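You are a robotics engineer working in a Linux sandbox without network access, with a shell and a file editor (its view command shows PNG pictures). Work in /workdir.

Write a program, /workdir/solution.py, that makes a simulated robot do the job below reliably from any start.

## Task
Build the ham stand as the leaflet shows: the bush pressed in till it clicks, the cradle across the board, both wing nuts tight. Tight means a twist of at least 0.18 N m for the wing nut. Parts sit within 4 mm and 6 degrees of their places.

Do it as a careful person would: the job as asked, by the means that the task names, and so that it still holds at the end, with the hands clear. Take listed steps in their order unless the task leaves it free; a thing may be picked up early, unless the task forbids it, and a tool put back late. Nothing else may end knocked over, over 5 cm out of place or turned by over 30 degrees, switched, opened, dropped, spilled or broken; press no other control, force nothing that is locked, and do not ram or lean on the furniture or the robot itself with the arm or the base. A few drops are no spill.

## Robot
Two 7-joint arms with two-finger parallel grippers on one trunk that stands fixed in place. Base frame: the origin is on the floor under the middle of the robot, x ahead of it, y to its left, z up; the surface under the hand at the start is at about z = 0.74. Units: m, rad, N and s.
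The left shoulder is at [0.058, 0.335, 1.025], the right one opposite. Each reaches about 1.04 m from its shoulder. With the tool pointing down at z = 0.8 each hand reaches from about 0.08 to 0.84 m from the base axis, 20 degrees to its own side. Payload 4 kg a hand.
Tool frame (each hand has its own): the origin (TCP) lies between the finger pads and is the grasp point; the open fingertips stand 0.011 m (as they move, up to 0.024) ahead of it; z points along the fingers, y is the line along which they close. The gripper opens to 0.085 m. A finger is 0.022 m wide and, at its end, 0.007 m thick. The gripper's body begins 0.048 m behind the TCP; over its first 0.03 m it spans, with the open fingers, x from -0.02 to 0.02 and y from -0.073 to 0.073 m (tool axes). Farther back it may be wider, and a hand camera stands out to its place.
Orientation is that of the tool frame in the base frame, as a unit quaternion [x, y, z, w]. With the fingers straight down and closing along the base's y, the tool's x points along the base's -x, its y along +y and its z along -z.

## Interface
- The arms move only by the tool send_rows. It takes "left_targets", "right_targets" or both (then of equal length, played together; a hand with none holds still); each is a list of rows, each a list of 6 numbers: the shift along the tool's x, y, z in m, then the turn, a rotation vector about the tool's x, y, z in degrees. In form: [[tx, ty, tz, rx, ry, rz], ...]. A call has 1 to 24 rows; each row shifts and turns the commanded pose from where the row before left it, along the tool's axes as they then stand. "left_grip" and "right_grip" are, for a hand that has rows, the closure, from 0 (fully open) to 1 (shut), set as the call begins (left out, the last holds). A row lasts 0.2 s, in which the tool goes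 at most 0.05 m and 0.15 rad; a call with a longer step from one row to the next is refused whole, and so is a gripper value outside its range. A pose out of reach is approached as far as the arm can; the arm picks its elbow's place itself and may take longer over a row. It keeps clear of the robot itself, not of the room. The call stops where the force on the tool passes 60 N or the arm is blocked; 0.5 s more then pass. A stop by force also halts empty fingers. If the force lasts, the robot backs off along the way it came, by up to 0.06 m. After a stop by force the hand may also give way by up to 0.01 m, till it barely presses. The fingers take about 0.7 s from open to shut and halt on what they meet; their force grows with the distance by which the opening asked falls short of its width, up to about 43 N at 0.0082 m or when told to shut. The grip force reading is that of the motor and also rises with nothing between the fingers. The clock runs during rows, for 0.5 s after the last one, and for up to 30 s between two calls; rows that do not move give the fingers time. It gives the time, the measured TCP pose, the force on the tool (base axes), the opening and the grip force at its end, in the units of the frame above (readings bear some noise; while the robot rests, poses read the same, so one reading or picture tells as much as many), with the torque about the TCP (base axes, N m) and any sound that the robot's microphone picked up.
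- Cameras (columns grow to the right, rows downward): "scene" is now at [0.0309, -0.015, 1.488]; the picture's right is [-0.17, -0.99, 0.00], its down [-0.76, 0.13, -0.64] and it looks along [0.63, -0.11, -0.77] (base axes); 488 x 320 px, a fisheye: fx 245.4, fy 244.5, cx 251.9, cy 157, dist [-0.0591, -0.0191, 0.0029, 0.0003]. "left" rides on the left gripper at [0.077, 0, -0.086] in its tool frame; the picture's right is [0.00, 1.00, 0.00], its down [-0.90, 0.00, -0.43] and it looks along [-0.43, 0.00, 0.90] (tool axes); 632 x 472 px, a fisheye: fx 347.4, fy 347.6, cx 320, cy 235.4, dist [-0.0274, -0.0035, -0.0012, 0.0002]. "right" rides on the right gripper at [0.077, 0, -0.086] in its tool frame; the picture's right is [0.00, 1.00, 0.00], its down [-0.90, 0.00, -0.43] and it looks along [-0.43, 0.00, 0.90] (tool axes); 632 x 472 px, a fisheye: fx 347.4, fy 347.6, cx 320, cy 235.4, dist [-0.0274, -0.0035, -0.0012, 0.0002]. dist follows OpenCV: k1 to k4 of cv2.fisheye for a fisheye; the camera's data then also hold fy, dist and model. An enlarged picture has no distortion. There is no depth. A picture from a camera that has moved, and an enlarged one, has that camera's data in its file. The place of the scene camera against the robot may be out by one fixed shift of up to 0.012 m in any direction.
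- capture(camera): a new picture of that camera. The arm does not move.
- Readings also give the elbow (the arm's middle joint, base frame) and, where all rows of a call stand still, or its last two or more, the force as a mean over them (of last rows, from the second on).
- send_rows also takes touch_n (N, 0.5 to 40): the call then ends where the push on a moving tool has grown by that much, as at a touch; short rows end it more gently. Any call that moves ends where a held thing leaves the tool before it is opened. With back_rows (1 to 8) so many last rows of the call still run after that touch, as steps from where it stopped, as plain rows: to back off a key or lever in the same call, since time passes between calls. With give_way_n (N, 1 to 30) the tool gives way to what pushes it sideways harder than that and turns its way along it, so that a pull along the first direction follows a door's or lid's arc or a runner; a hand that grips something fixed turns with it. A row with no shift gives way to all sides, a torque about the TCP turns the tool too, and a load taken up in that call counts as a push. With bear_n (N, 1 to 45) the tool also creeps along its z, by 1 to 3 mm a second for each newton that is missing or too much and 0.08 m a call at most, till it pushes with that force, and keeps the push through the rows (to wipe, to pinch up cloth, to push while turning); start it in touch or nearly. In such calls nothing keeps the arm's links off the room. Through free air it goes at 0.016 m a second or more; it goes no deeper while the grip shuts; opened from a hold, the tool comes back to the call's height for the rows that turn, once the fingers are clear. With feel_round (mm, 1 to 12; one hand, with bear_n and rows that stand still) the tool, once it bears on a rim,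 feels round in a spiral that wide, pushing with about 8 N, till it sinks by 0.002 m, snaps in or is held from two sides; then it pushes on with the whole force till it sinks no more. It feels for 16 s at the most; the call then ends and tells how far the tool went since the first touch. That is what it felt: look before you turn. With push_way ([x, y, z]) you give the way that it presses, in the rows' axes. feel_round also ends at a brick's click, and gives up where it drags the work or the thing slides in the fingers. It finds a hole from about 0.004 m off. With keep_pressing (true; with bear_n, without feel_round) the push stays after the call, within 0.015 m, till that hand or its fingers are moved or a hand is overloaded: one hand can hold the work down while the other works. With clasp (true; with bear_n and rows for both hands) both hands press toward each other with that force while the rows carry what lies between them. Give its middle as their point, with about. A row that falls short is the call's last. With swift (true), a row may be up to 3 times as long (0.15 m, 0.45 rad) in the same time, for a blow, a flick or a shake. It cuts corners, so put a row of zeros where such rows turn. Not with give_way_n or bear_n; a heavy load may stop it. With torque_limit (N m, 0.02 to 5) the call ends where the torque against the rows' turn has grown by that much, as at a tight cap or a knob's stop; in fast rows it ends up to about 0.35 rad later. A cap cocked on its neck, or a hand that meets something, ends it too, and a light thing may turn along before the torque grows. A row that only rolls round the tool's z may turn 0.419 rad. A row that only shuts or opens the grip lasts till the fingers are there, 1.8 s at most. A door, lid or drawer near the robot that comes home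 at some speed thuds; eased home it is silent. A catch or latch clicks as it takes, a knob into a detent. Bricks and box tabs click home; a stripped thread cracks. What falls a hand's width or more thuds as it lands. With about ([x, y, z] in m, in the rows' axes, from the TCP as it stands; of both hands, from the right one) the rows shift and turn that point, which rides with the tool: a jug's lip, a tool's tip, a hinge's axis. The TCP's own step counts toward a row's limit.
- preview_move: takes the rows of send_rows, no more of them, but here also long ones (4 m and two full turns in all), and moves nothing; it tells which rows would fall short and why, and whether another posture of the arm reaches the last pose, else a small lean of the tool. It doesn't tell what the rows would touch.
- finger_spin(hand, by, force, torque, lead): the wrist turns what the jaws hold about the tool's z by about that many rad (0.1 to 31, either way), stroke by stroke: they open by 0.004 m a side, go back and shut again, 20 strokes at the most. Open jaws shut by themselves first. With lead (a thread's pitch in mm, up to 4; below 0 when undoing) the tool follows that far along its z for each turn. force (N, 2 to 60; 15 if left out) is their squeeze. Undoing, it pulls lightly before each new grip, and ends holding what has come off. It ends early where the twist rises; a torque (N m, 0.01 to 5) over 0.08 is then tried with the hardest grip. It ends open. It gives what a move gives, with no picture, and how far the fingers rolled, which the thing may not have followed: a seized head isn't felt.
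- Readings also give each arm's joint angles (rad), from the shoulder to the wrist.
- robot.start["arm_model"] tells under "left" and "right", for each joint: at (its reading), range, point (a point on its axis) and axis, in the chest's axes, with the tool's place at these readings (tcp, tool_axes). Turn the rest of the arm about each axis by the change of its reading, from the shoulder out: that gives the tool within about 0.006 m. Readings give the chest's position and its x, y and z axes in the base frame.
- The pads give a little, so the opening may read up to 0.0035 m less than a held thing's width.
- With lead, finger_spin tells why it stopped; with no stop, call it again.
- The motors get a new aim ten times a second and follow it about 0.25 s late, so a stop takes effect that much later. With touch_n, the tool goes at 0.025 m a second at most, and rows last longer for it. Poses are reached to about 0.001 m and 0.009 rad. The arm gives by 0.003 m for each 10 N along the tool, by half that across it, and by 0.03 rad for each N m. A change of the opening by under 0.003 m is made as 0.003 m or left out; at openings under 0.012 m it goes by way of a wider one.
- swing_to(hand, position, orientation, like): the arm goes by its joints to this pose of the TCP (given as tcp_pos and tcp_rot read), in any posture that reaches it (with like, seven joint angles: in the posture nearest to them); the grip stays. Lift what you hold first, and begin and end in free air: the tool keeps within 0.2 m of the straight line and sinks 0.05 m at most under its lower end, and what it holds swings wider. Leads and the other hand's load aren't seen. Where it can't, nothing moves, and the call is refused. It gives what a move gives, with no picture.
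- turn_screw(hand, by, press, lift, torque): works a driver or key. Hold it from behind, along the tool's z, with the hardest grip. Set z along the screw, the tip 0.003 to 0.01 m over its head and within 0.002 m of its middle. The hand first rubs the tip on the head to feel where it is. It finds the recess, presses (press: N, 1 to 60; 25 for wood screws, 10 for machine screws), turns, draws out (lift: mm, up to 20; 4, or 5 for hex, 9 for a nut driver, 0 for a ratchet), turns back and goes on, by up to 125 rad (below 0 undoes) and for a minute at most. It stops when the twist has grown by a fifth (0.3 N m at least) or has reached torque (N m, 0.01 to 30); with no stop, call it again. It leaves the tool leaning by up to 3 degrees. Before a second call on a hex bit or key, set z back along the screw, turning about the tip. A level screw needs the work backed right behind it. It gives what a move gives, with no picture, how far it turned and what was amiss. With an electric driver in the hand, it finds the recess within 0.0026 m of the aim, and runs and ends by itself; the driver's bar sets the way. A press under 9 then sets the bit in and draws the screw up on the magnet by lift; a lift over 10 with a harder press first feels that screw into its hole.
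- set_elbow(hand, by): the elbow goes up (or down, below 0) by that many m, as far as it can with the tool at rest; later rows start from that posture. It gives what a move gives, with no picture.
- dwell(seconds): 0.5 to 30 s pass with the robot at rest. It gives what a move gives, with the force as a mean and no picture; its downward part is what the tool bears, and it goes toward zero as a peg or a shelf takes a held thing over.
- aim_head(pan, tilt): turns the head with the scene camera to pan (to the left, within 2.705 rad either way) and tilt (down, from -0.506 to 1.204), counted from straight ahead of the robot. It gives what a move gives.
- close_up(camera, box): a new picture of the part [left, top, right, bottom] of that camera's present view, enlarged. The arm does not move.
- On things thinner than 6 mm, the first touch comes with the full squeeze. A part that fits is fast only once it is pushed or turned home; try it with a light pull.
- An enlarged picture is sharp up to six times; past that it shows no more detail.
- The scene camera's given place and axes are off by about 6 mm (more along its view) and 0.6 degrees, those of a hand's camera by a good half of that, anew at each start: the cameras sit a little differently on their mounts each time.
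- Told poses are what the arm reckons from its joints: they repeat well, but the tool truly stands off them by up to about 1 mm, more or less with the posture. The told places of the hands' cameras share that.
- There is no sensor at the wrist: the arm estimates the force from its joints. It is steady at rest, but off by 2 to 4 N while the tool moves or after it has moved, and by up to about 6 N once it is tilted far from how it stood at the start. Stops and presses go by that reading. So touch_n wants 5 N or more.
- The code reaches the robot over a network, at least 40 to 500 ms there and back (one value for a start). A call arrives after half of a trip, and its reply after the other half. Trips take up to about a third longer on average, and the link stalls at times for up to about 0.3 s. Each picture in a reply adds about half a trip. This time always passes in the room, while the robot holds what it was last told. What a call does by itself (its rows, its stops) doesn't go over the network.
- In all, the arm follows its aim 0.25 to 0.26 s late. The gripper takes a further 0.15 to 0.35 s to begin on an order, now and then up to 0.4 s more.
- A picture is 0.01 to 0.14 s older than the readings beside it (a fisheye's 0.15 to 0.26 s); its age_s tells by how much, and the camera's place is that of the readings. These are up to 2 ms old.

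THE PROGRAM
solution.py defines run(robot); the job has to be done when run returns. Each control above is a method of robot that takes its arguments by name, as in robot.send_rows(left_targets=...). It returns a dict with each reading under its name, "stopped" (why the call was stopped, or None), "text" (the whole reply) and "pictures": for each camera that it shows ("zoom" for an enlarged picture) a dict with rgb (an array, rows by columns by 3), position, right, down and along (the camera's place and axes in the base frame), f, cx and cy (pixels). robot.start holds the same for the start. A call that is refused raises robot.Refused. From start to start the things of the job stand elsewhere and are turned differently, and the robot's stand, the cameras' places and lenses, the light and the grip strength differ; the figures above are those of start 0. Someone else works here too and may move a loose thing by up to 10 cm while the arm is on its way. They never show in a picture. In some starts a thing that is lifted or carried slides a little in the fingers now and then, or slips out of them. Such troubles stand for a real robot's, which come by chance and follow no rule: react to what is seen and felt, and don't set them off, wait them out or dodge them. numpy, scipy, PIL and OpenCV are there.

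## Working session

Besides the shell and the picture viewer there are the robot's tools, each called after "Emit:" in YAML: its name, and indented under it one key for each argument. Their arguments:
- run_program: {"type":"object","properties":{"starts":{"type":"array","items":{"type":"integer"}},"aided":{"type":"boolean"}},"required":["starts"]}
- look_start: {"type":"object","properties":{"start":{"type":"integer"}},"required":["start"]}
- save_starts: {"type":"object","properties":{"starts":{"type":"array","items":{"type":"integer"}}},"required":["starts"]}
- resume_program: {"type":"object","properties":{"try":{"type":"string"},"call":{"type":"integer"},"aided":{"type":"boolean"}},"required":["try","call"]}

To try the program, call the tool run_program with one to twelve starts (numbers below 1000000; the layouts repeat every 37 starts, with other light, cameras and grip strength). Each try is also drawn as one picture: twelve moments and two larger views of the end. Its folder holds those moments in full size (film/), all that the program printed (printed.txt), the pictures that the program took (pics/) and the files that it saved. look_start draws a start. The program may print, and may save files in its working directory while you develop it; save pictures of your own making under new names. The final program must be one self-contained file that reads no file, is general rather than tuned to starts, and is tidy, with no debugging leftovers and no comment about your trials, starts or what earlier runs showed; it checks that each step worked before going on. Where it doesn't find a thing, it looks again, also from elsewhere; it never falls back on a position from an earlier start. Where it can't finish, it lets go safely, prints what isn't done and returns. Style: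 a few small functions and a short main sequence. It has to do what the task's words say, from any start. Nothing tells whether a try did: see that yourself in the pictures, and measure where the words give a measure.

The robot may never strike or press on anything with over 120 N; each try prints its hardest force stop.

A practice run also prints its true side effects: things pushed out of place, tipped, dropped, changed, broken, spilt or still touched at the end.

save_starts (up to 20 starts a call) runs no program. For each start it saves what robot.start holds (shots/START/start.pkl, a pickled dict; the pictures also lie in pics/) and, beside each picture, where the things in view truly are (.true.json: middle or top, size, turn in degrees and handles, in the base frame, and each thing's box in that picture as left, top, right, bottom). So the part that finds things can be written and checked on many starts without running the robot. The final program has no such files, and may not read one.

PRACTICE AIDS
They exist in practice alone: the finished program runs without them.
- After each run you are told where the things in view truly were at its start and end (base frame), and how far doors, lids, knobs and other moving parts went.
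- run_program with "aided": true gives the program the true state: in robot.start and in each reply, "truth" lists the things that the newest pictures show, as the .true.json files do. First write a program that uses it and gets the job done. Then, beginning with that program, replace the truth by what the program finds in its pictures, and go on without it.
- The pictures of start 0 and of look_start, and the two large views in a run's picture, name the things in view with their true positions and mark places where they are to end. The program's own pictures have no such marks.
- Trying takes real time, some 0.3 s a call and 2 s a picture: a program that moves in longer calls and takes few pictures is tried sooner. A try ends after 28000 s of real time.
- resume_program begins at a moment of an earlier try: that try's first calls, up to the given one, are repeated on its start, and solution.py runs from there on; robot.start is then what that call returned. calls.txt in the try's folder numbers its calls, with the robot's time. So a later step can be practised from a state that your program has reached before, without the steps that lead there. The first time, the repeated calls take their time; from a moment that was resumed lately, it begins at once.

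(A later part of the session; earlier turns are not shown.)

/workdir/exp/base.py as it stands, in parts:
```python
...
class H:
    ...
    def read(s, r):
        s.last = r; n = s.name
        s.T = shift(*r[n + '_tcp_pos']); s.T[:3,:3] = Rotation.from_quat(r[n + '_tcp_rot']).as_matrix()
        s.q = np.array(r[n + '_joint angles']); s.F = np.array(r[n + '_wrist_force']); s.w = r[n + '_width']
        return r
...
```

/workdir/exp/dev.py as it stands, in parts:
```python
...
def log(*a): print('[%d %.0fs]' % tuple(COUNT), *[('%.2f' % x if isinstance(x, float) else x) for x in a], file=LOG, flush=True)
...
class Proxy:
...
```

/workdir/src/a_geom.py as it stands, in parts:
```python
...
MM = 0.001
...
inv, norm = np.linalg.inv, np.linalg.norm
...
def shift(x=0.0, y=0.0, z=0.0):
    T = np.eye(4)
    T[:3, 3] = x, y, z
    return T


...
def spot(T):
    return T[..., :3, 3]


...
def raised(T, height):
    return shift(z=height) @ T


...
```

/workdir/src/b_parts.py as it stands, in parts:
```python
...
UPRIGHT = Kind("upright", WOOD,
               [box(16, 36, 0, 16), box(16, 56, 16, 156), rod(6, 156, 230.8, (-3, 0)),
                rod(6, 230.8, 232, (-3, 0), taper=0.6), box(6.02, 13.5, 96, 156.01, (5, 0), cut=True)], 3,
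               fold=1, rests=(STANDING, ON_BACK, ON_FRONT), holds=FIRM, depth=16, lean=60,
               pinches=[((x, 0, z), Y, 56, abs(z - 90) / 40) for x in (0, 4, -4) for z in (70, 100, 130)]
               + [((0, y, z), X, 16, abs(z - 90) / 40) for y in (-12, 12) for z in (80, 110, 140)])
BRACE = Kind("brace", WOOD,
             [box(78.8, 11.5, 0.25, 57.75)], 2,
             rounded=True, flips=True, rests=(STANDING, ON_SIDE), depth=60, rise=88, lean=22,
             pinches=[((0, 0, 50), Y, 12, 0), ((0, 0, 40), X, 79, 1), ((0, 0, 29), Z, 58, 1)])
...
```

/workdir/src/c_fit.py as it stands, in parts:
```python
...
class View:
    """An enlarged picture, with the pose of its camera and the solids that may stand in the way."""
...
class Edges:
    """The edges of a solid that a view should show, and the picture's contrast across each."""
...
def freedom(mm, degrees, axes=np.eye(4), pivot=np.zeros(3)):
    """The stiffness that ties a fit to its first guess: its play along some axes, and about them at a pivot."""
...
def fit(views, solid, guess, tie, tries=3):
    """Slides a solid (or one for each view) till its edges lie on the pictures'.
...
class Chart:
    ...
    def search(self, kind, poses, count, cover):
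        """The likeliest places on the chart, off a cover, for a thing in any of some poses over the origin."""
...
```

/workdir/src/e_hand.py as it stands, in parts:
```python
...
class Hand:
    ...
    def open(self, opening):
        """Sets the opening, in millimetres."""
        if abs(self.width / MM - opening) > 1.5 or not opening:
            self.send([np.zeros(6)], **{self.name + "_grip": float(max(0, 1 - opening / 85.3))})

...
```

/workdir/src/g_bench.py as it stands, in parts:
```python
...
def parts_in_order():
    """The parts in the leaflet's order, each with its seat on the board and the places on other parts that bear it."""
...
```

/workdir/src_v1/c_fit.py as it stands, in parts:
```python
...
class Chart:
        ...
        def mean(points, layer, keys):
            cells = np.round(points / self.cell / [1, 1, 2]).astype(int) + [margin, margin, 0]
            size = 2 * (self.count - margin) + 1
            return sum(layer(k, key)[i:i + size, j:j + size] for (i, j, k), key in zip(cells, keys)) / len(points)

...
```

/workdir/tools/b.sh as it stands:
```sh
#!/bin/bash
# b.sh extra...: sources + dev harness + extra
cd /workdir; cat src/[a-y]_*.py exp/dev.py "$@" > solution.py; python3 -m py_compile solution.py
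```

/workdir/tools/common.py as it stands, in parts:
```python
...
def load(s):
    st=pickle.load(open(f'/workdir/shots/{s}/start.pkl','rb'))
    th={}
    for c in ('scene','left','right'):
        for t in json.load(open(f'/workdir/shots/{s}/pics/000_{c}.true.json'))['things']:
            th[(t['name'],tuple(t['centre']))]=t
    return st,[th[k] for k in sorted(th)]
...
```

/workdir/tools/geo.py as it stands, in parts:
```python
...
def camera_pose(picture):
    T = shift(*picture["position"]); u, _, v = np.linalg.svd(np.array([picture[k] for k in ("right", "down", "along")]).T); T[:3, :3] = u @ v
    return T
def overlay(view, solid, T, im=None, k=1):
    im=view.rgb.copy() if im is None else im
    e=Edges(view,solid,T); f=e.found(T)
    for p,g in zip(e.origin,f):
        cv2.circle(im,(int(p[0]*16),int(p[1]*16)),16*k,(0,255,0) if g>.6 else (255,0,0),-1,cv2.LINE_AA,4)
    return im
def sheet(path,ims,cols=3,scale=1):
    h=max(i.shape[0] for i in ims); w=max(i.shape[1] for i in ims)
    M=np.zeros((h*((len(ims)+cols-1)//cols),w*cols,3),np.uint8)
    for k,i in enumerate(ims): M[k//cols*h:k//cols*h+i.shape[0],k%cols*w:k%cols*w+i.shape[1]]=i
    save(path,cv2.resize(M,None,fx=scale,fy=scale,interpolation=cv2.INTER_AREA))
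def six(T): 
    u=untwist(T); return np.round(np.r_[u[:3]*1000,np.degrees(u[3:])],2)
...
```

Emit:
run_program:
  starts: [23,24,25]

```text
start 23: the program ran to its end; ended at 570 s after 274 calls; force stops 0; side effects: none; picture: runs/050_start23/film.png
truly, at the start (base frame, m): ham stand board middle [0.625, 0.07, 0.753], turned -90.0 degrees; upright middle [0.557, 0.469, 0.752], turned -87.0 degrees; spacer sleeve middle [0.498, 0.318, 0.759], turned -87.0 degrees; upright middle [0.56, 0.383, 0.752], turned -87.0 degrees; spacer sleeve middle [0.628, 0.324, 0.759], turned -87.0 degrees; brace panel middle [0.564, -0.213, 0.758], turned 108.0 degrees; hoof saddle middle [0.684, -0.203, 0.757], turned -93.0 degrees; clamp bar middle [0.681, -0.271, 0.756], turned -93.0 degrees; hip cradle middle [0.677, -0.337, 0.783], turned -93.0 degrees; drip dish middle [0.558, -0.321, 0.754], turned -3.0 degrees; wing nut middle [0.502, -0.216, 0.751], turned -18.0 degrees; wing nut middle [0.478, -0.261, 0.754], turned -93.0 degrees; swivel bush middle [0.458, -0.341, 0.755], turned 121.0 degrees; green spares tray middle [0.596, -0.265, 0.751], turned -93.0 degrees; green parts tray middle [0.564, 0.405, 0.746], turned -87.0 degrees; ham stand leaflet middle [0.895, 0.2, 0.873], turned -77.0 degrees
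truly, at the end (base frame, m): ham stand board middle [0.625, 0.07, 0.753], turned -90.0 degrees; upright middle [0.667, 0.204, 0.867], turned -90.0 degrees; spacer sleeve middle [0.498, 0.318, 0.759], turned -87.0 degrees; upright middle [0.56, 0.383, 0.752], turned -87.0 degrees; spacer sleeve middle [0.628, 0.324, 0.759], turned -87.0 degrees; brace panel middle [0.563, -0.213, 0.758], turned 139.0 degrees; hoof saddle middle [0.684, -0.203, 0.757], turned -93.0 degrees; clamp bar middle [0.681, -0.271, 0.756], turned -93.0 degrees; hip cradle middle [0.625, -0.055, 0.797], turned -90.0 degrees; drip dish middle [0.625, 0.08, 0.771], turned 90.0 degrees; wing nut middle [0.504, -0.216, 0.751], turned -18.0 degrees; wing nut middle [0.478, -0.261, 0.754], turned -93.0 degrees; swivel bush middle [0.625, -0.055, 0.765], turned 122.0 degrees; green parts tray middle [0.564, 0.405, 0.746], turned -87.0 degrees; ham stand leaflet middle [0.895, 0.2, 0.873], turned -77.0 degrees; green spares tray middle [0.596, -0.265, 0.751], turned -93.0 degrees
Setback: the left arm finds no free way.
Setback: the left arm finds no free way.
Setback: the left arm finds no free way.
Setback: the left arm finds no free way.
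Setback: the left arm finds no free way.
Setback: the left arm finds no free way.
Setback: the left arm finds no free way.
Setback: the left arm finds no free way.
Setback: the left arm finds no free way.
Setback: the left arm finds no free way.
Setback: the left arm finds no free way.
Setback: the left arm finds no free way.
Setback: the left arm finds no free way.
Setback: the left arm finds no free way.
Setback: the left arm finds no free way.
Not done: upright, brace, saddle, sleeve, sleeve, bar, wing nut, wing nut.

start 24: the program ran to its end; ended at 7646 s after 4016 calls; force stops 0; side effects: none; picture: runs/050_start24/film.png
truly, at the start (base frame, m): ham stand board middle [0.725, 0.12, 0.753], turned -90.0 degrees; upright middle [0.674, 0.514, 0.752], turned -94.0 degrees; spacer sleeve middle [0.599, 0.371, 0.759], turned -94.0 degrees; upright middle [0.668, 0.428, 0.752], turned -94.0 degrees; spacer sleeve middle [0.729, 0.362, 0.759], turned -94.0 degrees; brace panel middle [0.638, -0.167, 0.758], turned 134.0 degrees; hoof saddle middle [0.759, -0.157, 0.757], turned -93.0 degrees; clamp bar middle [0.755, -0.225, 0.756], turned -93.0 degrees; hip cradle middle [0.8, -0.274, 0.782], turned 77.0 degrees; drip dish middle [0.633, -0.275, 0.754], turned -3.0 degrees; wing nut middle [0.556, -0.144, 0.754], turned -93.0 degrees; wing nut middle [0.553, -0.214, 0.754], turned -93.0 degrees; swivel bush middle [0.549, -0.282, 0.755], turned -93.0 degrees; green spares tray middle [0.671, -0.219, 0.751], turned -93.0 degrees
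truly, at the end (base frame, m): ham stand board middle [0.725, 0.12, 0.753], turned -90.0 degrees; upright middle [0.767, 0.254, 0.867], turned -90.0 degrees; spacer sleeve middle [0.599, 0.371, 0.759], turned -94.0 degrees; upright middle [0.683, 0.254, 0.867], turned 90.0 degrees; brace panel middle [0.725, 0.255, 0.876], turned 90.0 degrees; hoof saddle middle [0.759, -0.157, 0.757], turned -93.0 degrees; clamp bar middle [0.755, -0.225, 0.756], turned -93.0 degrees; hip cradle middle [0.725, -0.005, 0.797], turned 90.0 degrees; drip dish middle [0.726, 0.128, 0.771], turned 90.0 degrees; wing nut middle [0.556, -0.144, 0.754], turned -93.0 degrees; wing nut middle [0.553, -0.214, 0.754], turned -93.0 degrees; swivel bush middle [0.725, -0.005, 0.765], turned 52.0 degrees; green parts tray middle [0.675, 0.45, 0.746], turned -94.0 degrees
Setback: the upright slipped.
Setback: the brace is not in its seat.
Setback: the brace is not to be seen.
Setback: the brace is not to be seen.
Setback: the brace is not to be seen.
Setback: the brace is not to be seen.
Setback: the brace is not to be seen.
Setback: the brace is not to be seen.
Setback: the brace is not to be seen.
Setback: the brace is not to be seen.
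Setback: the brace is not to be seen.
Setback: the brace is not to be seen.
Setback: the brace is not to be seen.
Not done: brace, saddle, sleeve, sleeve, bar, wing nut, wing nut.

start 25: the program ran to its end; ended at 1804 s after 959 calls; force stops 0; side effects: none; picture: runs/050_start25/film.png
truly, at the start (base frame, m): ham stand board middle [0.675, 0.07, 0.753], turned -90.0 degrees; upright middle [0.615, 0.463, 0.752], turned -91.0 degrees; spacer sleeve middle [0.548, 0.316, 0.759], turned -91.0 degrees; upright middle [0.614, 0.377, 0.752], turned -91.0 degrees; spacer sleeve middle [0.678, 0.314, 0.759], turned -91.0 degrees; brace panel middle [0.607, -0.211, 0.758], turned 120.0 degrees; hoof saddle middle [0.728, -0.204, 0.757], turned -94.0 degrees; clamp bar middle [0.723, -0.272, 0.756], turned -94.0 degrees; hip cradle middle [0.759, -0.344, 0.782], turned -109.0 degrees; drip dish middle [0.599, -0.319, 0.754], turned -4.0 degrees; wing nut middle [0.526, -0.187, 0.754], turned -94.0 degrees; wing nut middle [0.511, -0.268, 0.751], turned 8.0 degrees; swivel bush middle [0.515, -0.325, 0.755], turned -94.0 degrees; green spares tray middle [0.638, -0.264, 0.751], turned -94.0 degrees
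truly, at the end (base frame, m): ham stand board middle [0.675, 0.07, 0.753], turned -90.0 degrees; upright middle [0.717, 0.205, 0.867], turned -91.0 degrees; spacer sleeve middle [0.72, 0.205, 0.948], turned -37.0 degrees; upright middle [0.634, 0.204, 0.867], turned 89.0 degrees; brace panel middle [0.675, 0.205, 0.876], turned 90.0 degrees; hoof saddle middle [0.676, 0.204, 0.92], turned -89.0 degrees; clamp bar middle [0.675, 0.204, 0.967], turned -89.0 degrees; hip cradle middle [0.675, -0.055, 0.797], turned -90.0 degrees; drip dish middle [0.676, 0.079, 0.771], turned -90.0 degrees; wing nut middle [0.631, 0.204, 0.981], turned -132.0 degrees; wing nut middle [0.72, 0.205, 0.981], turned 139.0 degrees; swivel bush middle [0.675, -0.055, 0.765], turned -39.0 degrees; green parts tray middle [0.619, 0.399, 0.746], turned -91.0 degrees; green spares tray middle [0.638, -0.263, 0.751], turned -94.0 degrees
Setback: the fingers missed the wing nut.
The ham stand is built.
```

```bash
cd /workdir; tail -n 20 runs/050_start*/printed.txt
```

```text
==> runs/050_start23/printed.txt <==
Setback: the left arm finds no free way.
Setback: the left arm finds no free way.
Setback: the left arm finds no free way.
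Setback: the left arm finds no free way.
Setback: the left arm finds no free way.
Setback: the left arm finds no free way.
Setback: the left arm finds no free way.
Setback: the left arm finds no free way.
Setback: the left arm finds no free way.
Setback: the left arm finds no free way.
Setback: the left arm finds no free way.
Setback: the left arm finds no free way.
Setback: the left arm finds no free way.
Setback: the left arm finds no free way.
Setback: the left arm finds no free way.
Not done: upright, brace, saddle, sleeve, sleeve, bar, wing nut, wing nut.

==> runs/050_start24/printed.txt <==
Setback: the upright slipped.
Setback: the brace is not in its seat.
Setback: the brace is not to be seen.
Setback: the brace is not to be seen.
Setback: the brace is not to be seen.
Setback: the brace is not to be seen.
Setback: the brace is not to be seen.
Setback: the brace is not to be seen.
Setback: the brace is not to be seen.
Setback: the brace is not to be seen.
Setback: the brace is not to be seen.
Setback: the brace is not to be seen.
Setback: the brace is not to be seen.
Not done: brace, saddle, sleeve, sleeve, bar, wing nut, wing nut.

==> runs/050_start25/printed.txt <==
Setback: the fingers missed the wing nut.
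The ham stand is built.
```

View /workdir/runs/050_start23/film.png

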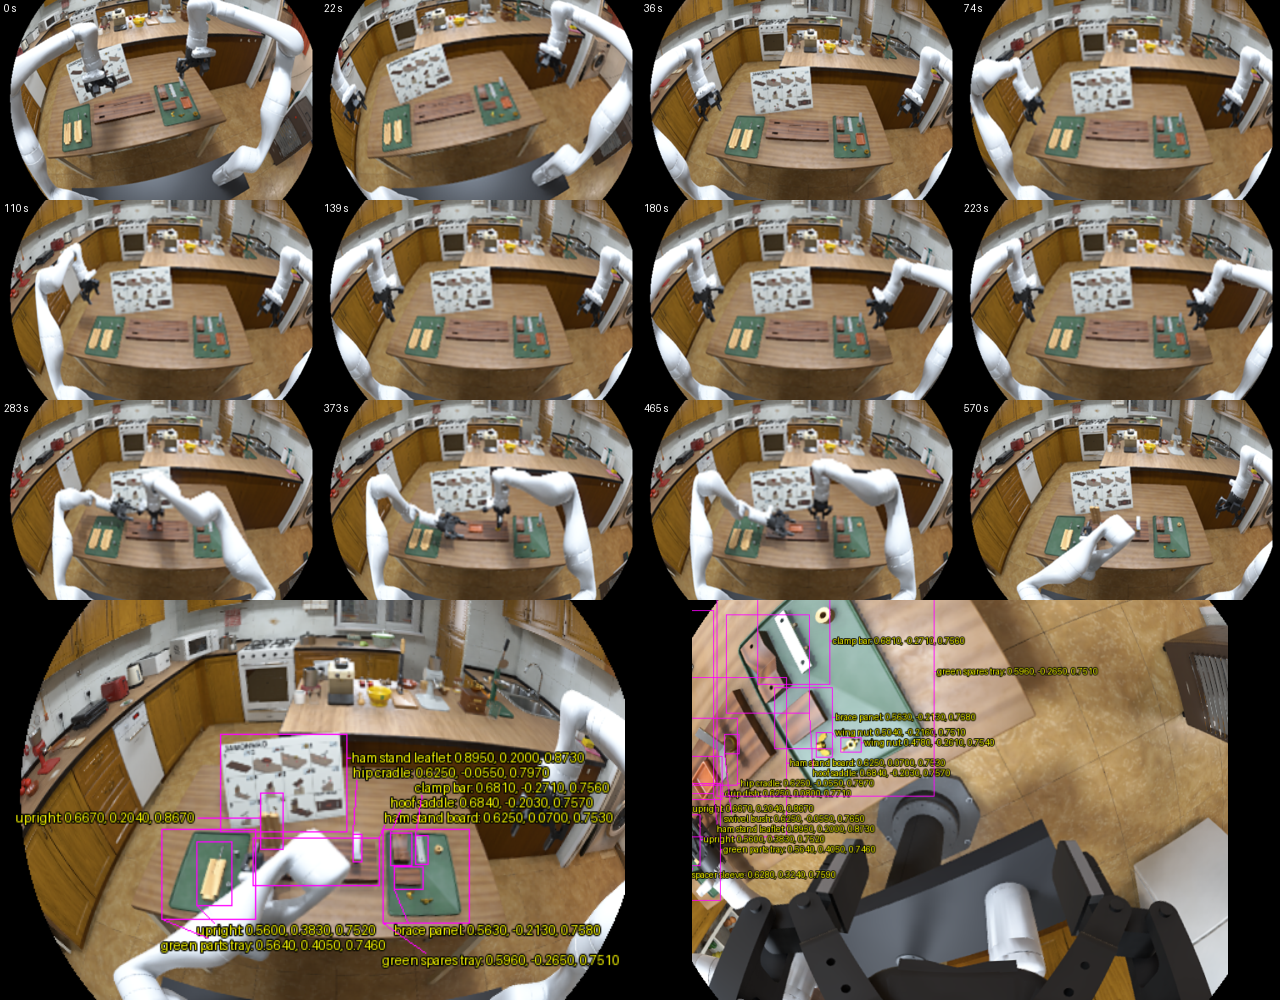

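```bash
cd /workdir && tail -50 runs/050_start23/calls.txt | tr '\n' ';'; echo; ls runs/050_start23/pics | tail -12; cat tools/pics.py; awk '$1>=330 && $1<=520' runs/050_start24/calls.txt | awk '{printf "%s %s %s; ", $1,$2,$4}'
```

```text
224 465.2 s send_rows;225 468.5 s swing_to;226 470.2 s send_rows;227 473.8 s send_rows;228 478.7 s swing_to;229 480.1 s send_rows;230 481.5 s dwell;231 481.9 s close_up;232 483.7 s send_rows;233 485.1 s dwell;234 485.6 s close_up;235 492.9 s send_rows;236 496.9 s send_rows;237 499.2 s send_rows;238 500.4 s send_rows;239 502.6 s send_rows;240 504.2 s send_rows;241 505.7 s send_rows;242 506.5 s preview_move;243 512.2 s send_rows;244 512.7 s preview_move;245 513.8 s send_rows;246 518.5 s swing_to;247 519.9 s send_rows;248 521.3 s dwell;249 521.6 s close_up;250 525.2 s send_rows;251 531.2 s swing_to;252 532.8 s send_rows;253 534.2 s dwell;254 534.6 s close_up;255 536.9 s send_rows;256 538.3 s dwell;257 538.8 s close_up;258 542.0 s send_rows;259 543.7 s send_rows;260 545.4 s send_rows;261 547.2 s send_rows;262 549.0 s send_rows;263 550.4 s send_rows;264 552.7 s send_rows;265 554.2 s send_rows;266 556.0 s send_rows;267 557.3 s send_rows;268 558.7 s dwell;269 559.2 s close_up;270 561.3 s send_rows;271 562.7 s dwell;272 563.1 s close_up;273 569.6 s swing_to;
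272_zoom.json
272_zoom.png
290_zoom.json
290_zoom.png
295_zoom.json
295_zoom.png
298_zoom.json
298_zoom.png
311_zoom.json
311_zoom.png
314_zoom.json
314_zoom.png
"""dev: contact sheet of a run's zoom pictures. pics.py RUN FROM TO [cols] [size]"""
import sys,glob,cv2,numpy as np,os
d=sorted(glob.glob('/workdir/runs/%s*'%sys.argv[1]))[-1]; a,b=int(sys.argv[2]),int(sys.argv[3]); cols=int(sys.argv[4]) if len(sys.argv)>4 else 7; S=int(sys.argv[5]) if len(sys.argv)>5 else 220
fs=[f for f in sorted(glob.glob(d+'/pics/*_zoom.png'),key=lambda f:int(os.path.basename(f).split('_')[0])) if a<=int(os.path.basename(f).split('_')[0])<=b]
M=np.zeros((S*((len(fs)+cols-1)//cols),S*cols,3),np.uint8)
for k,f in enumerate(fs):
    i=cv2.resize(cv2.imread(f),(S,S),interpolation=cv2.INTER_AREA); cv2.putText(i,os.path.basename(f).split('_')[0],(3,16),0,0.55,(0,255,255),2)
    M[k//cols*S:k//cols*S+S,k%cols*S:k%cols*S+S]=i
cv2.imwrite('/workdir/view/a.png',M)
330 681.0 send_rows; 331 682.4 dwell; 332 682.6 close_up; 333 684.9 send_rows; 334 688.1 send_rows; 335 689.6 send_rows; 336 691.0 send_rows; 337 691.8 preview_move; 338 697.4 send_rows; 339 697.6 preview_move; 340 703.2 send_rows; 341 703.5 preview_move; 342 704.9 send_rows; 343 707.1 send_rows; 344 708.3 dwell; 345 708.6 close_up; 346 714.3 swing_to; 347 715.7 send_rows; 348 716.9 dwell; 349 717.2 close_up; 350 719.1 send_rows; 351 720.3 dwell; 352 720.6 close_up; 353 723.5 send_rows; 354 724.9 send_rows; 355 726.3 send_rows; 356 727.8 send_rows; 357 729.5 send_rows; 358 730.5 send_rows; 359 731.9 send_rows; 360 733.5 send_rows; 361 734.5 send_rows; 362 736.1 send_rows; 363 737.5 send_rows; 364 738.8 send_rows; 365 740.2 send_rows; 366 741.7 send_rows; 367 742.8 send_rows; 368 744.5 send_rows; 369 746.1 send_rows; 370 747.1 send_rows; 371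 748.1 send_rows; 372 749.3 dwell; 373 749.6 close_up; 374 754.2 swing_to; 375 755.6 send_rows; 376 756.9 dwell; 377 757.2 close_up; 378 759.2 send_rows; 379 760.5 dwell; 380 760.7 close_up; 381 763.6 send_rows; 382 765.1 send_rows; 383 766.7 send_rows; 384 768.2 send_rows; 385 770.2 send_rows; 386 771.1 send_rows; 387 772.3 send_rows; 388 773.9 send_rows; 389 775.7 send_rows; 390 776.7 send_rows; 391 777.9 send_rows; 392 779.9 send_rows; 393 780.9 send_rows; 394 782.1 send_rows; 395 783.7 send_rows; 396 785.2 send_rows; 397 786.8 send_rows; 398 788.6 send_rows; 399 789.6 send_rows; 400 790.9 send_rows; 401 792.5 send_rows; 402 794.0 send_rows; 403 795.6 send_rows; 404 797.3 send_rows; 405 798.3 send_rows; 406 799.5 send_rows; 407 801.0 send_rows; 408 802.6 send_rows; 409 804.2 send_rows; 410 805.9 send_rows; 411 806.9 send_rows; 412 808.1 send_rows; 413 809.7 send_rows; 414 811.4 send_rows; 415 812.4 send_rows; 416 813.6 send_rows; 417 815.1 send_rows; 418 816.7 send_rows; 419 818.3 send_rows; 420 820.1 send_rows; 421 821.0 send_rows; 422 822.2 send_rows; 423 823.8 send_rows; 424 825.7 send_rows; 425 826.6 send_rows; 426 827.8 send_rows; 427 829.4 send_rows; 428 831.2 send_rows; 429 832.2 send_rows; 430 833.8 send_rows; 431 836.1 send_rows; 432 837.7 send_rows; 433 838.8 send_rows; 434 840.0 dwell; 435 840.4 close_up; 436 842.3 send_rows; 437 843.6 dwell; 438 843.8 close_up; 439 850.5 send_rows; 440 854.1 swing_to; 441 859.9 swing_to; 442 861.1 send_rows; 443 862.3 send_rows; 444 863.6 dwell; 445 863.9 close_up; 446 865.3 send_rows; 447 866.6 dwell; 448 866.9 close_up; 449 868.8 send_rows; 450 871.5 send_rows; 451 873.4 send_rows; 452 874.8 send_rows; 453 877.0 send_rows; 454 877.5 preview_move; 455 883.1 send_rows; 456 883.3 preview_move; 457 888.9 send_rows; 458 889.2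 preview_move; 459 892.3 send_rows; 460 895.0 send_rows; 461 896.2 dwell; 462 896.5 close_up; 463 898.1 send_rows; 464 899.7 send_rows; 465 901.1 send_rows; 466 902.9 send_rows; 467 907.1 swing_to; 468 908.3 send_rows; 469 912.2 swing_to; 470 913.4 send_rows; 471 914.7 dwell; 472 914.9 close_up; 473 916.6 send_rows; 474 917.9 dwell; 475 918.1 close_up; 476 919.9 send_rows; 477 923.0 send_rows; 478 924.5 send_rows; 479 925.9 send_rows; 480 930.8 swing_to; 481 932.0 send_rows; 482 933.2 dwell; 483 933.4 close_up; 484 939.3 swing_to; 485 940.9 send_rows; 486 942.2 dwell; 487 942.4 close_up; 488 944.0 send_rows; 489 945.2 dwell; 490 945.5 close_up; 491 951.5 send_rows; 492 953.5 send_rows; 493 956.1 send_rows; 494 958.1 send_rows; 495 959.4 send_rows; 496 961.0 send_rows; 497 962.7 send_rows; 498 963.9 dwell; 499 964.2 close_up; 500 966.5 send_rows; 501 967.7 dwell; 502 968.0 close_up; 503 971.3 send_rows; 504 977.3 swing_to; 505 978.9 send_rows; 506 983.5 swing_to; 507 985.0 send_rows; 508 986.2 send_rows; 509 987.5 dwell; 510 987.9 close_up; 511 989.6 send_rows; 512 990.8 dwell; 513 991.1 close_up; 514 1002.0 swing_to; 515 1003.2 send_rows; 516 1004.5 dwell; 517 1005.0 close_up; 518 1008.5 dwell; 519 1008.8 close_up; 520 1010.6 send_rows; 
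```

```bash
cd /workdir && cat > /tmp/sw.py <<'E'
import re,glob,numpy as np,pickle
np.set_printoptions(suppress=True,precision=2,linewidth=200)
R=[]
for f in sorted(glob.glob('runs/0[34]*/log.txt')):
    L=open(f).read().split('\n')
    for i,l in enumerate(L):
        m=re.search(r'\] swing (left|right) \[(.*?)\] \[(.*?)\]',l)
        if m:
            a,b=(np.array(x.split(),float) for x in m.groups()[1:])
            ref='REFUSED' in L[i+1]; end=None
            if ref:
                for x in L[i+2:i+5]:
                    mm=re.search(r' arc \[(.*?)\]',x)
                    if mm: end=np.array(mm.group(1).split(),float); break
            R.append((f[5:-8],m.group(1),a,b,ref,end))
pickle.dump(R,open('/tmp/sw.pkl','wb'))
A=np.array([r[2] for r in R]);B=np.array([r[3] for r in R]);ref=np.array([r[4] for r in R])
print(len(R),ref.sum())
flip=A[:,5]*B[:,5]<0; hub=np.abs(B[:,1])<0.16
for n,m in dict(flip=flip&~hub,noflip=~flip&~hub,fliphub=flip&hub,nofliphub=~flip&hub).items(): print(n,m.sum(),ref[m].sum())
for lo,hi in ((-3,-1.5),(-1.5,-1),(-1,-.5),(-.5,0),(0,.5),(.5,1),(1,1.5),(1.5,3)):
    m=(B[:,5]>lo)&(B[:,5]<=hi); print('j6',lo,hi,'flip',(m&flip).sum(),ref[m&flip].sum(),'noflip',(m&~flip).sum(),ref[m&~flip].sum())
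d=np.abs(A-B).max(1)
for lo in range(6): m=(d>lo)&(d<=lo+1); print('d',lo,m.sum(),ref[m].sum())
odd=[(r[2][5]*r[3][5]<0, np.abs(r[5]-r[3])[3:].max(), r[5][1]-r[3][1]) for r in R if r[5] is not None]
odd=np.array(odd); 
for fl in (0,1): m=odd[:,0]==fl; print('arcs flip',fl,m.sum(),'wrist dev',np.sort(odd[m,1])[::-1][:25])
E
python3 /tmp/sw.py
cat > exp/elbow.py <<'E'
def run(robot):
    global print
    robot = Proxy(robot)
    try:
        s = robot.start; log(s['text'])
        pickle.dump({k: v for k, v in s.items() if k != 'pictures'}, open('now.pkl', 'wb'))
        for by in (0.1, 0.5, 0.5):
            r = robot.set_elbow(hand='left', by=by)
            log(by, r['left_joint angles'], r['left_elbow'], r['left_tcp_pos'], r['stopped'], [k for k in r if ' ' in k])
    except Exception:
        log(traceback.format_exc())
E
tools/b.sh exp/elbow.py
```

```text
2280 144
flip 101 33
noflip 1501 33
fliphub 147 74
nofliphub 531 4
j6 -3 -1.5 flip 3 2 noflip 68 5
j6 -1.5 -1 flip 44 25 noflip 74 3
j6 -1 -0.5 flip 28 6 noflip 10 1
j6 -0.5 0 flip 75 56 noflip 22 0
j6 0 0.5 flip 38 8 noflip 49 1
j6 0.5 1 flip 39 3 noflip 386 6
j6 1 1.5 flip 17 3 noflip 1146 18
j6 1.5 3 flip 4 4 noflip 277 3
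d 0 634 5
d 1 1325 110
d 2 254 28
d 3 59 1
d 4 8 0
d 5 0 0
arcs flip 0 29 wrist dev [2.44 1.57 1.33 0.69 0.69 0.62 0.61 0.52 0.52 0.51 0.45 0.43 0.41 0.29 0.17 0.16 0.16 0.14 0.13 0.11 0.1  0.1  0.07 0.05 0.02]
arcs flip 1 67 wrist dev [3.98 2.47 2.02 1.8  1.72 1.61 1.36 1.32 1.25 1.19 1.15 0.82 0.81 0.78 0.72 0.71 0.71 0.7  0.7  0.69 0.69 0.68 0.68 0.63 0.63]
```

Emit:
resume_program:
  try: "050_start23"
  call: 273
  aided: true

```text
start 23: the program ran to its end; ended at 573 s after 2 calls; force stops 0; side effects: none; picture: runs/051_start23/film.png
truly, at the start (base frame, m): ham stand board middle [0.625, 0.07, 0.753], turned -90.0 degrees; upright middle [0.557, 0.469, 0.752], turned -87.0 degrees; spacer sleeve middle [0.498, 0.318, 0.759], turned -87.0 degrees; upright middle [0.56, 0.383, 0.752], turned -87.0 degrees; spacer sleeve middle [0.628, 0.324, 0.759], turned -87.0 degrees; brace panel middle [0.564, -0.213, 0.758], turned 108.0 degrees; hoof saddle middle [0.684, -0.203, 0.757], turned -93.0 degrees; clamp bar middle [0.681, -0.271, 0.756], turned -93.0 degrees; hip cradle middle [0.677, -0.337, 0.783], turned -93.0 degrees; drip dish middle [0.558, -0.321, 0.754], turned -3.0 degrees; wing nut middle [0.502, -0.216, 0.751], turned -18.0 degrees; wing nut middle [0.478, -0.261, 0.754], turned -93.0 degrees; swivel bush middle [0.458, -0.341, 0.755], turned 121.0 degrees; green spares tray middle [0.596, -0.265, 0.751], turned -93.0 degrees; green parts tray middle [0.564, 0.405, 0.746], turned -87.0 degrees; ham stand leaflet middle [0.895, 0.2, 0.873], turned -77.0 degrees
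truly, at the end (base frame, m): ham stand board middle [0.625, 0.07, 0.753], turned -90.0 degrees; upright middle [0.667, 0.204, 0.867], turned -90.0 degrees; spacer sleeve middle [0.498, 0.318, 0.759], turned -87.0 degrees; upright middle [0.56, 0.383, 0.752], turned -87.0 degrees; spacer sleeve middle [0.628, 0.324, 0.759], turned -87.0 degrees; brace panel middle [0.563, -0.213, 0.758], turned 139.0 degrees; hoof saddle middle [0.684, -0.203, 0.757], turned -93.0 degrees; clamp bar middle [0.681, -0.271, 0.756], turned -93.0 degrees; hip cradle middle [0.625, -0.055, 0.797], turned -90.0 degrees; drip dish middle [0.625, 0.08, 0.771], turned 90.0 degrees; wing nut middle [0.504, -0.216, 0.751], turned -18.0 degrees; wing nut middle [0.478, -0.261, 0.754], turned -93.0 degrees; swivel bush middle [0.625, -0.055, 0.765], turned 122.0 degrees; green parts tray middle [0.564, 0.405, 0.746], turned -87.0 degrees; ham stand leaflet middle [0.895, 0.2, 0.873], turned -77.0 degrees; green spares tray middle [0.596, -0.265, 0.751], turned -93.0 degrees
```

```bash
cd /workdir; cat runs/051_start23/log.txt | cut -c1-400; ls runs/050_start24/pics | wc -l;  ls runs/050_start24/pics | sort -n | sed -n '150,260p' | grep png | tr '\n' ' '; cat runs/050_start24/pics/$(ls runs/050_start24/pics | sort -n | grep json | sed -n 100p)
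```

```text
[0 0s] clock: 570.8
left_tcp_pos: [0.6051, 0.2032, 0.8202]
left_tcp_rot: [0.707, -0.001, 0.707, 0.001]
left_wrist_force: [-0.9, 1.8, -2.2]
left_moment: [-0.09, -0.13, -0.31]
left_width: 0.0659
left_finger_force: 0.0
left_joint angles: [0.773, 1.431, 0.311, 2.241, -0.703, -1.773, -0.569]
left_elbow: [0.362, 0.043, 1.0811]
right_tcp_pos: [0.4202, -0.4304, 1.0844]
right_tcp_rot: [0.966, -0.259, 0.002, -0.001]
right_wrist_force: [1.5, 1.3, 1.3]
right_moment: [-0.05, 0.09, 0.17]
right_width: 0.0851
right_finger_force: 0.0
right_joint angles: [-0.216, 0.147, 0.072, 1.574, -0.014, 1.417, -0.234]
right_elbow: [0.1191, -0.3491, 1.441]
chest position: [0.0001, -0.0, 1.0248]
chest axes: [[1.0, 0.0, 0.0], [0.0, 1.0, 0.0], [0.0, 0.0, 1.0]]
head pan, tilt: [0.042, 0.698]
[1 572s] 0.10 [0.559, 1.396, 0.079, 2.234, -0.588, -1.948, -0.33] [0.414, 0.1151, 1.097] [0.6054, 0.2034, 0.8206] None ['left_joint angles', 'left hand out of reach, approached as far as the arm can', 'right_joint angles', 'chest position', 'chest axes', 'head pan, tilt']
[1 572s] REFUSED set_elbow 0.5 is not a number from -0.4 to 0.4
[1 572s] Traceback (most recent call last):
  File "solution.py", line 2010, in run
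    r = robot.set_elbow(hand='left', by=by)
  File "solution.py", line 1982, in call
    try: r = getattr(s.r, name)(**k)
             ~~~~~~~~~~~~~~~~~~^^^^^
           ~~~~~~~~~~~~^^
Refused: 0.5 is not a number from -0.4 to 0.4

2888
333_zoom.png 336_zoom.png 340_zoom.png 342_zoom.png 345_zoom.png 351_zoom.png 354_zoom.png 364_zoom.png 375_zoom.png 378_zoom.png 393_zoom.png 397_zoom.png 400_zoom.png 422_zoom.png 426_zoom.png 429_zoom.png 486_zoom.png 489_zoom.png 497_zoom.png 500_zoom.png 516_zoom.png 526_zoom.png 529_zoom.png 537_zoom.png 541_zoom.png 545_zoom.png 554_zoom.png 557_zoom.png 565_zoom.png 568_zoom.png 573_zoom.png 575_zoom.png 578_zoom.png 580_zoom.png 582_zoom.png 585_zoom.png 589_zoom.png 591_zoom.png 594_zoom.png 596_zoom.png 599_zoom.png 601_zoom.png 605_zoom.png 609_zoom.png 611_zoom.png 613_zoom.png 615_zoom.png 619_zoom.png 621_zoom.png 624_zoom.png 626_zoom.png 628_zoom.png 631_zoom.png 635_zoom.png 638_zoom.png 641_zoom.png {"position": [0.7484, 0.0474, 1.1382], "right": [1.0, -0.0014, 0.0028], "down": [0.0007, -0.7377, -0.6751], "along": [0.003, 0.6751, -0.7377], "f": 752.4, "cx": 431.8, "cy": 420.7, "age_s": 0.175}
```

```bash
cd /workdir && cat tools/truth.py; python3 - <<'E'
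import pickle
s=pickle.load(open('/workdir/runs/051_start23/now.pkl','rb')); print(s.keys()); print(s['truth'] if not isinstance(s['truth'],list) else s['truth'][:3])
E
python3 tools/pics.py 050_start24 486 590 6 260
```

```text
def truth_things(ts):
    """dev: poses from truth entries"""
    out=[]
    for t in ts:
        n=t['name']; c=np.array(t['centre']); R=turn('z',t['yaw']); lo,hi=t['foot_top_z']; tilt=t['tilt']
        def mid(kind,R): return shift(*c)@R@shift(*-kind.solid.middle)
        if n=='ham stand board': out.append((BOARD,shift(c[0],c[1],0.767)@turn('z',t['yaw']+90)))
        elif 'tray' in n: out.append((TRAY,shift(c[0],c[1],0.74)@turn('z',t['yaw']+90)))
        elif n=='upright': out.append((UPRIGHT,mid(UPRIGHT,turn('z',t['yaw']-90)@ON_BACK)))
        elif n=='spacer sleeve': out.append((SLEEVE,mid(SLEEVE,R)))
        elif n=='brace panel': out.append((BRACE,mid(BRACE,turn('z',90)@ON_SIDE)))
        elif n=='hoof saddle': out.append((SADDLE,mid(SADDLE,turn('z',t['yaw']+90))))
        elif n=='clamp bar': out.append((BAR,mid(BAR,turn('z',t['yaw']+90))))
        elif n=='hip cradle': out.append((CRADLE,mid(CRADLE,turn('z',t['yaw']+90)@(ON_SIDE if tilt>45 else STANDING))))
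        elif n=='drip dish': out.append((DISH,mid(DISH,turn('z',t['yaw']+90))))
        elif n=='swivel bush': out.append((BUSH,mid(BUSH,R)))
        elif n=='wing nut': out.append((NUT,mid(NUT,R@(ON_SIDE@turn("z",17) if tilt>45 else STANDING))))
    return out
dict_keys(['stopped', 'text', 'clock', 'left_tcp_pos', 'left_tcp_rot', 'left_wrist_force', 'left_moment', 'left_width', 'left_finger_force', 'left_joint angles', 'left_elbow', 'right_tcp_pos', 'right_tcp_rot', 'right_wrist_force', 'right_moment', 'right_width', 'right_finger_force', 'right_joint angles', 'right_elbow', 'chest position', 'chest axes', 'head pan, tilt', 'truth', 'arm_model'])
[{'name': 'ham stand board', 'centre': [0.625, 0.07, 0.753], 'size': [0.38, 0.15, 0.027], 'yaw': -90.0, 'tilt': 0, 'foot_top_z': [0.74, 0.767]}, {'name': 'upright', 'centre': [0.667, 0.204, 0.867], 'size': [0.056, 0.016, 0.232], 'yaw': -90.0, 'tilt': 0, 'foot_top_z': [0.751, 0.983]}, {'name': 'spacer sleeve', 'centre': [0.498, 0.318, 0.759], 'size': [0.015, 0.015, 0.03], 'yaw': -87.0, 'tilt': 0, 'foot_top_z': [0.744, 0.774]}]
```

View /workdir/view/a.png

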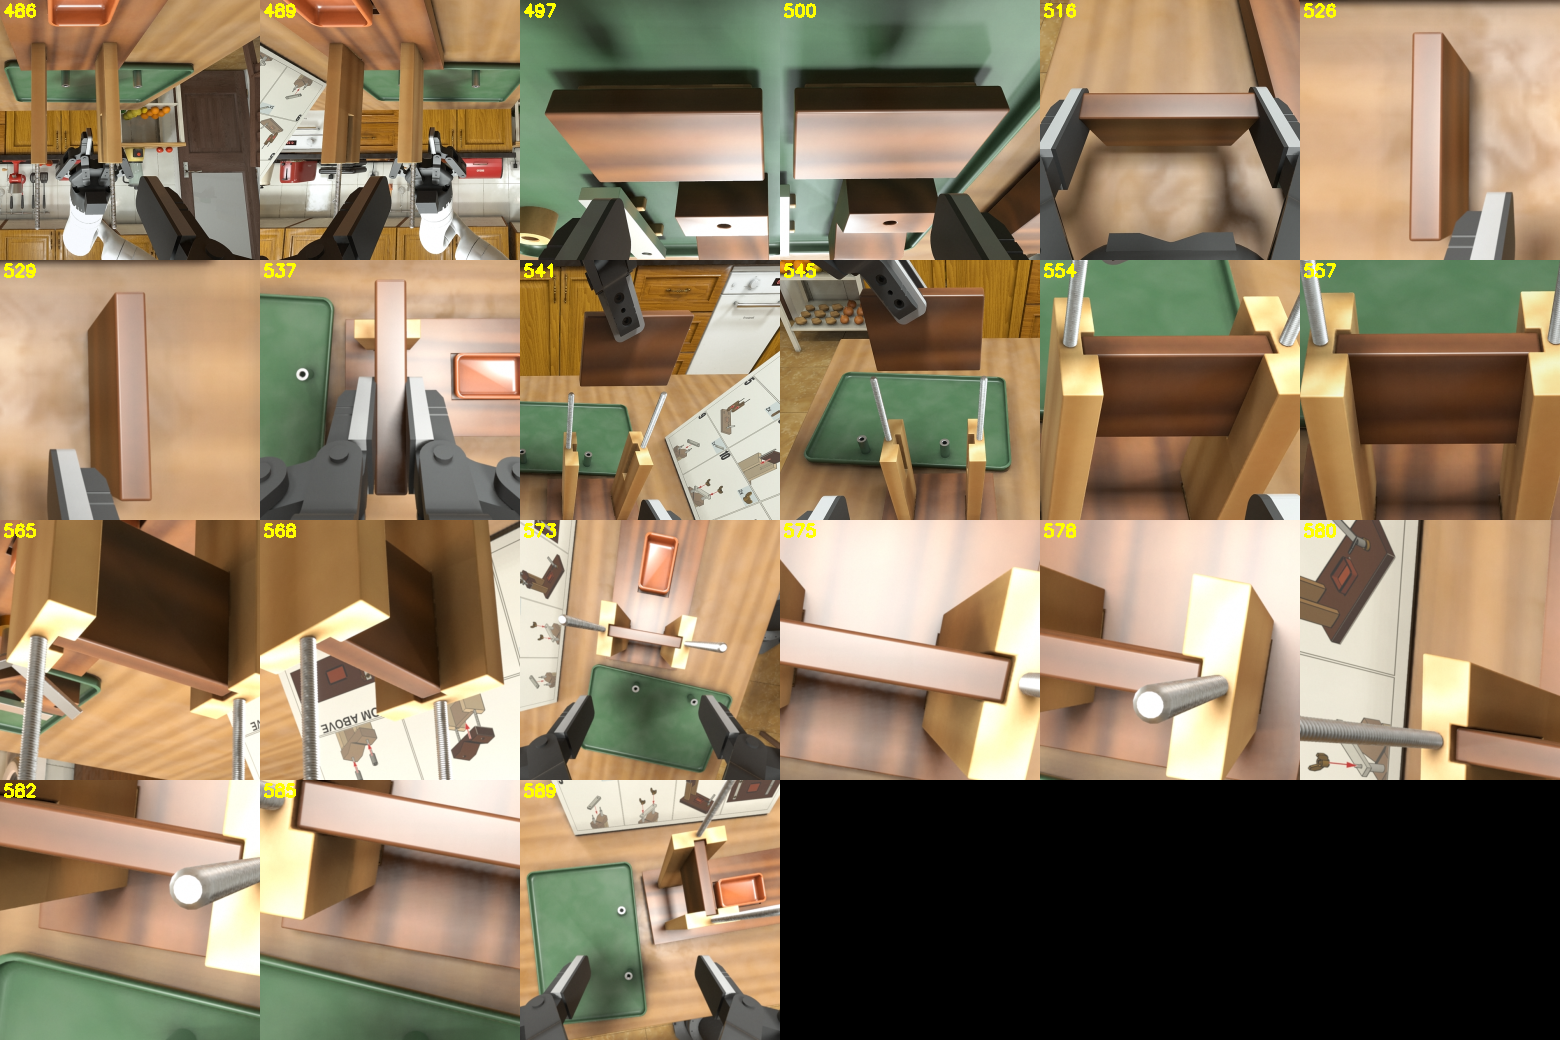

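Emit:
save_starts:
  starts: [20,21,22,23,24,25]

```text
shots/20: start.pkl, pics/000_scene.true.json, pics/000_right.true.json, pics/000_left.true.json
shots/21: start.pkl, pics/000_scene.true.json, pics/000_right.true.json, pics/000_left.true.json
shots/22: start.pkl, pics/000_scene.true.json, pics/000_right.true.json, pics/000_left.true.json
shots/23: start.pkl, pics/000_scene.true.json, pics/000_right.true.json, pics/000_left.true.json
shots/24: start.pkl, pics/000_scene.true.json, pics/000_right.true.json, pics/000_left.true.json
shots/25: start.pkl, pics/000_scene.true.json, pics/000_right.true.json, pics/000_left.true.json
```

```bash
cd /workdir && cat tools/common.py; cat > /tmp/b24.py <<'E'
exec(open('tools/geo.py').read())
import json
def trace(*a): pass
def pv(n,run='050_start24',blockers=()):
    d=json.load(open('runs/%s/pics/%d_zoom.json'%(run,n))); d['rgb']=cv2.imread('runs/%s/pics/%d_zoom.png'%(run,n))[...,::-1].copy()
    return View(d,camera_pose(d),blockers)
B=shift(.725,.12,.767); parts=parts_in_order()
ups=[B@p.seat for p in parts[3:5]]; seat=B@parts[5].seat
ims=[]
for pair in ((554,557),(565,568)):
    vs=[pv(n) for n in pair]; U=[]
    for u in ups:
        f=fit(vs,UPRIGHT.solid,u,freedom(4,0.7)); U.append(f.pose); print('upright',f.match,six(inv(u)@f.pose))
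    for v in vs: v.blockers=[(UPRIGHT.solid,u) for u in U]
    g=shift(*np.mean([spot(a)-spot(b) for a,b in zip(U,ups)],0))@seat
    for dz in (0,3,6,10,15):
        f=fit(vs,BRACE.solid,raised(g,dz*MM),freedom((1.5,1.5,4),1.5)); print(pair,dz,'brace',f.match,f.evidence,six(inv(g)@f.pose),[(len(e.points),e.framed) for e in [Edges(v,BRACE.solid,f.pose) for v in vs]])
        if dz==0: ims+=[cv2.resize(overlay(v,BRACE.solid,f.pose,k=2),(600,600)) for v in vs]
sheet('view/a.png',ims,2)
E
python3 /tmp/b24.py; grep -h "seated brace" runs/04*/log.txt runs/039*/log.txt runs/038*/log.txt | cut -c1-110;  grep -h -A1 "slide" runs/04*/log.txt | grep -A1 -B1 xxxx
```

```text
import pickle, json, numpy as np, cv2
def load(s):
    st=pickle.load(open(f'/workdir/shots/{s}/start.pkl','rb'))
    th={}
    for c in ('scene','left','right'):
        for t in json.load(open(f'/workdir/shots/{s}/pics/000_{c}.true.json'))['things']:
            th[(t['name'],tuple(t['centre']))]=t
    return st,[th[k] for k in sorted(th)]
def project(pic,P):
    P=np.asarray(P,float); d=P-np.asarray(pic['position'])
    x=d@np.asarray(pic['right']); y=d@np.asarray(pic['down']); z=d@np.asarray(pic['along'])
    if pic.get('model')=='fisheye':
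        r=np.hypot(x,y); th=np.arctan2(r,z); k=pic['dist']
        td=th*(1+k[0]*th**2+k[1]*th**4+k[2]*th**6+k[3]*th**8)
        s=td/np.maximum(r,1e-9)
        return np.stack([pic['f']*x*s+pic['cx'],pic.get('fy',pic['f'])*y*s+pic['cy']],-1)
    return np.stack([pic['f']*x/z+pic['cx'],pic.get('fy',pic['f'])*y/z+pic['cy']],-1)
def ortho(pic,c,z,half=(0.2,0.15),res=0.001):
    xs=c[0]+half[0]-np.arange(int(2*half[0]/res))*res
    ys=c[1]+half[1]-np.arange(int(2*half[1]/res))*res
    X,Y=np.meshgrid(xs,ys,indexing='ij')
    uv=project(pic,np.stack([X,Y,np.full_like(X,z)],-1)).astype(np.float32)
    return cv2.remap(np.ascontiguousarray(pic['rgb']),uv[...,0],uv[...,1],cv2.INTER_CUBIC)
def loadpic(path):
    d=json.load(open(path.replace('.png','.json')))
    d['rgb']=cv2.imread(path)[...,::-1].copy()
    return d
def save(path,rgb): cv2.imwrite(path,np.ascontiguousarray(rgb[...,::-1]))
upright 0.6558062 [-1.79  0.86 -0.45 -0.53  0.28  0.15]
upright 0.79935795 [ 1.16 -2.13  0.07  0.51 -0.23  0.25]
(554, 557) 0 brace 0.96230274 90.53075 [-1.03 -1.08  0.75  0.87 -0.34  0.19] [(76, np.int64(148)), (85, np.int64(148))]
(554, 557) 3 brace 0.946234 88.48989 [-0.99 -1.1   0.75  0.85 -0.42  0.13] [(76, np.int64(148)), (85, np.int64(148))]
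(554, 557) 6 brace 0.95617115 90.655876 [-1.15 -1.13  0.81  0.88 -0.17  0.31] [(76, np.int64(148)), (84, np.int64(148))]
(554, 557) 10 brace 0.9695209 91.12336 [-1.13 -1.17  0.88  0.92 -0.29  0.19] [(76, np.int64(148)), (84, np.int64(148))]
(554, 557) 15 brace 0.9620855 91.05783 [-1.11 -1.21  0.94  0.95 -0.33  0.16] [(75, np.int64(148)), (83, np.int64(148))]
upright 0.6235232 [ 3.13 -2.28 -2.11  0.28  0.05 -0.37]
upright 0.8853569 [-3.96  2.12 -1.71 -0.24  0.17  0.11]
(565, 568) 0 brace 0.9845835 76.580414 [-0.68  0.99  0.53 -0.58  0.19  0.11] [(70, np.int64(129)), (60, np.int64(129))]
(565, 568) 3 brace 0.97916484 76.449745 [-0.37  1.04  0.49 -0.48  0.67 -0.52] [(71, np.int64(130)), (61, np.int64(129))]
(565, 568) 6 brace 0.98757786 76.97269 [-0.79  1.01  0.55 -0.6   0.12  0.18] [(70, np.int64(129)), (59, np.int64(129))]
(565, 568) 10 brace 0.98693424 76.30146 [-0.84  1.04  0.58 -0.61  0.15  0.15] [(70, np.int64(129)), (59, np.int64(129))]
(565, 568) 15 brace 0.9717895 73.76083 [-0.76  0.95  0.51 -0.55  0.1   0.26] [(70, np.int64(129)), (59, np.int64(129))]
[479 1010s] v145 seated brace match 0.95 moved [ 0.59 -1.38  1.61] [ 1.34 -0.79 -0.96] at [573.8 153.5 850.5]
[456 984s] v110 seated brace match 0.94 moved [-0.21  1.18 -1.25] [ 0.3   0.24 -0.01] at [621.9 305.5 846.5]
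[388 726s] v100 seated brace match 0.96 moved [ 0.76 -1.69  1.72] [ 0.99 -0.47 -0.52] at [675.  202.3 849.5]
[367 834s] v097 seated brace match 0.99 moved [ 0.71  0.72 -0.53] [-0.05  0.26  0.42] at [725.1 255.1 846.5]
[422 787s] v114 seated brace match 0.93 moved [ 0.43 -1.14  1.69] [ 1.3  -0.21 -0.7 ] at [674.5 154.9 848.9]
[411 810s] v112 seated brace match 0.97 moved [-0.1  -2.36  2.31] [ 1.18  0.24 -0.06] at [673.3 151.3 850.7]
[385 670s] v103 seated brace match 0.95 moved [ 0.09  0.05 -0.49] [0.6  0.17 0.3 ] at [625.4 104.  848.2]
[679 1278s] v186 seated brace match 0.97 moved [ 0.98 -1.69  1.45] [ 1.34  0.09 -0.02] at [675.1 302.8 849.1]
[403 760s] v115 seated brace match 0.97 moved [ 0.41 -1.7   1.81] [ 1.7  -0.29 -0.69] at [675.3 303.  850.1]
[423 883s] v102 seated brace match 0.91 moved [ 1.11 -1.24  1.1 ] [ 0.94 -0.98 -0.47] at [626.1 103.3 849.5]
[480 1016s] v153 seated brace match 0.92 moved [ 0.59 -1.53  1.62] [ 1.44 -0.29 -0.68] at [674.1 304.7 849.7]
[477 1009s] v121 seated brace match 0.91 moved [ 0.8   0.13 -0.82] [ 0.96  0.15 -0.05] at [624.7 206.  847.7]
[404 801s] v107 seated brace match 0.95 moved [ 0.47 -1.47  1.66] [ 1.19 -0.42 -0.73] at [624.6 103.3 850. ]
[480 1161s] v157 seated brace match 0.98 moved [ 0.41  0.43 -0.7 ] [-0.17  0.61  0.31] at [723.  253.9 845.5]
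[483 976s] v136 seated brace match 0.98 moved [ 0.54 -0.83  0.93] [ 1.03 -0.59 -0.55] at [726.6 155.7 848.8]
[392 700s] v118 seated brace match 0.97 moved [-0.13  0.36 -0.88] [ 0.34 -0.28 -0.44] at [675.5 204.2 847. ]
[403 765s] v115 seated brace match 0.99 moved [ 0.61 -1.62  1.21] [ 0.87 -0.36 -0.95] at [676.7 153.2 848.9]
```

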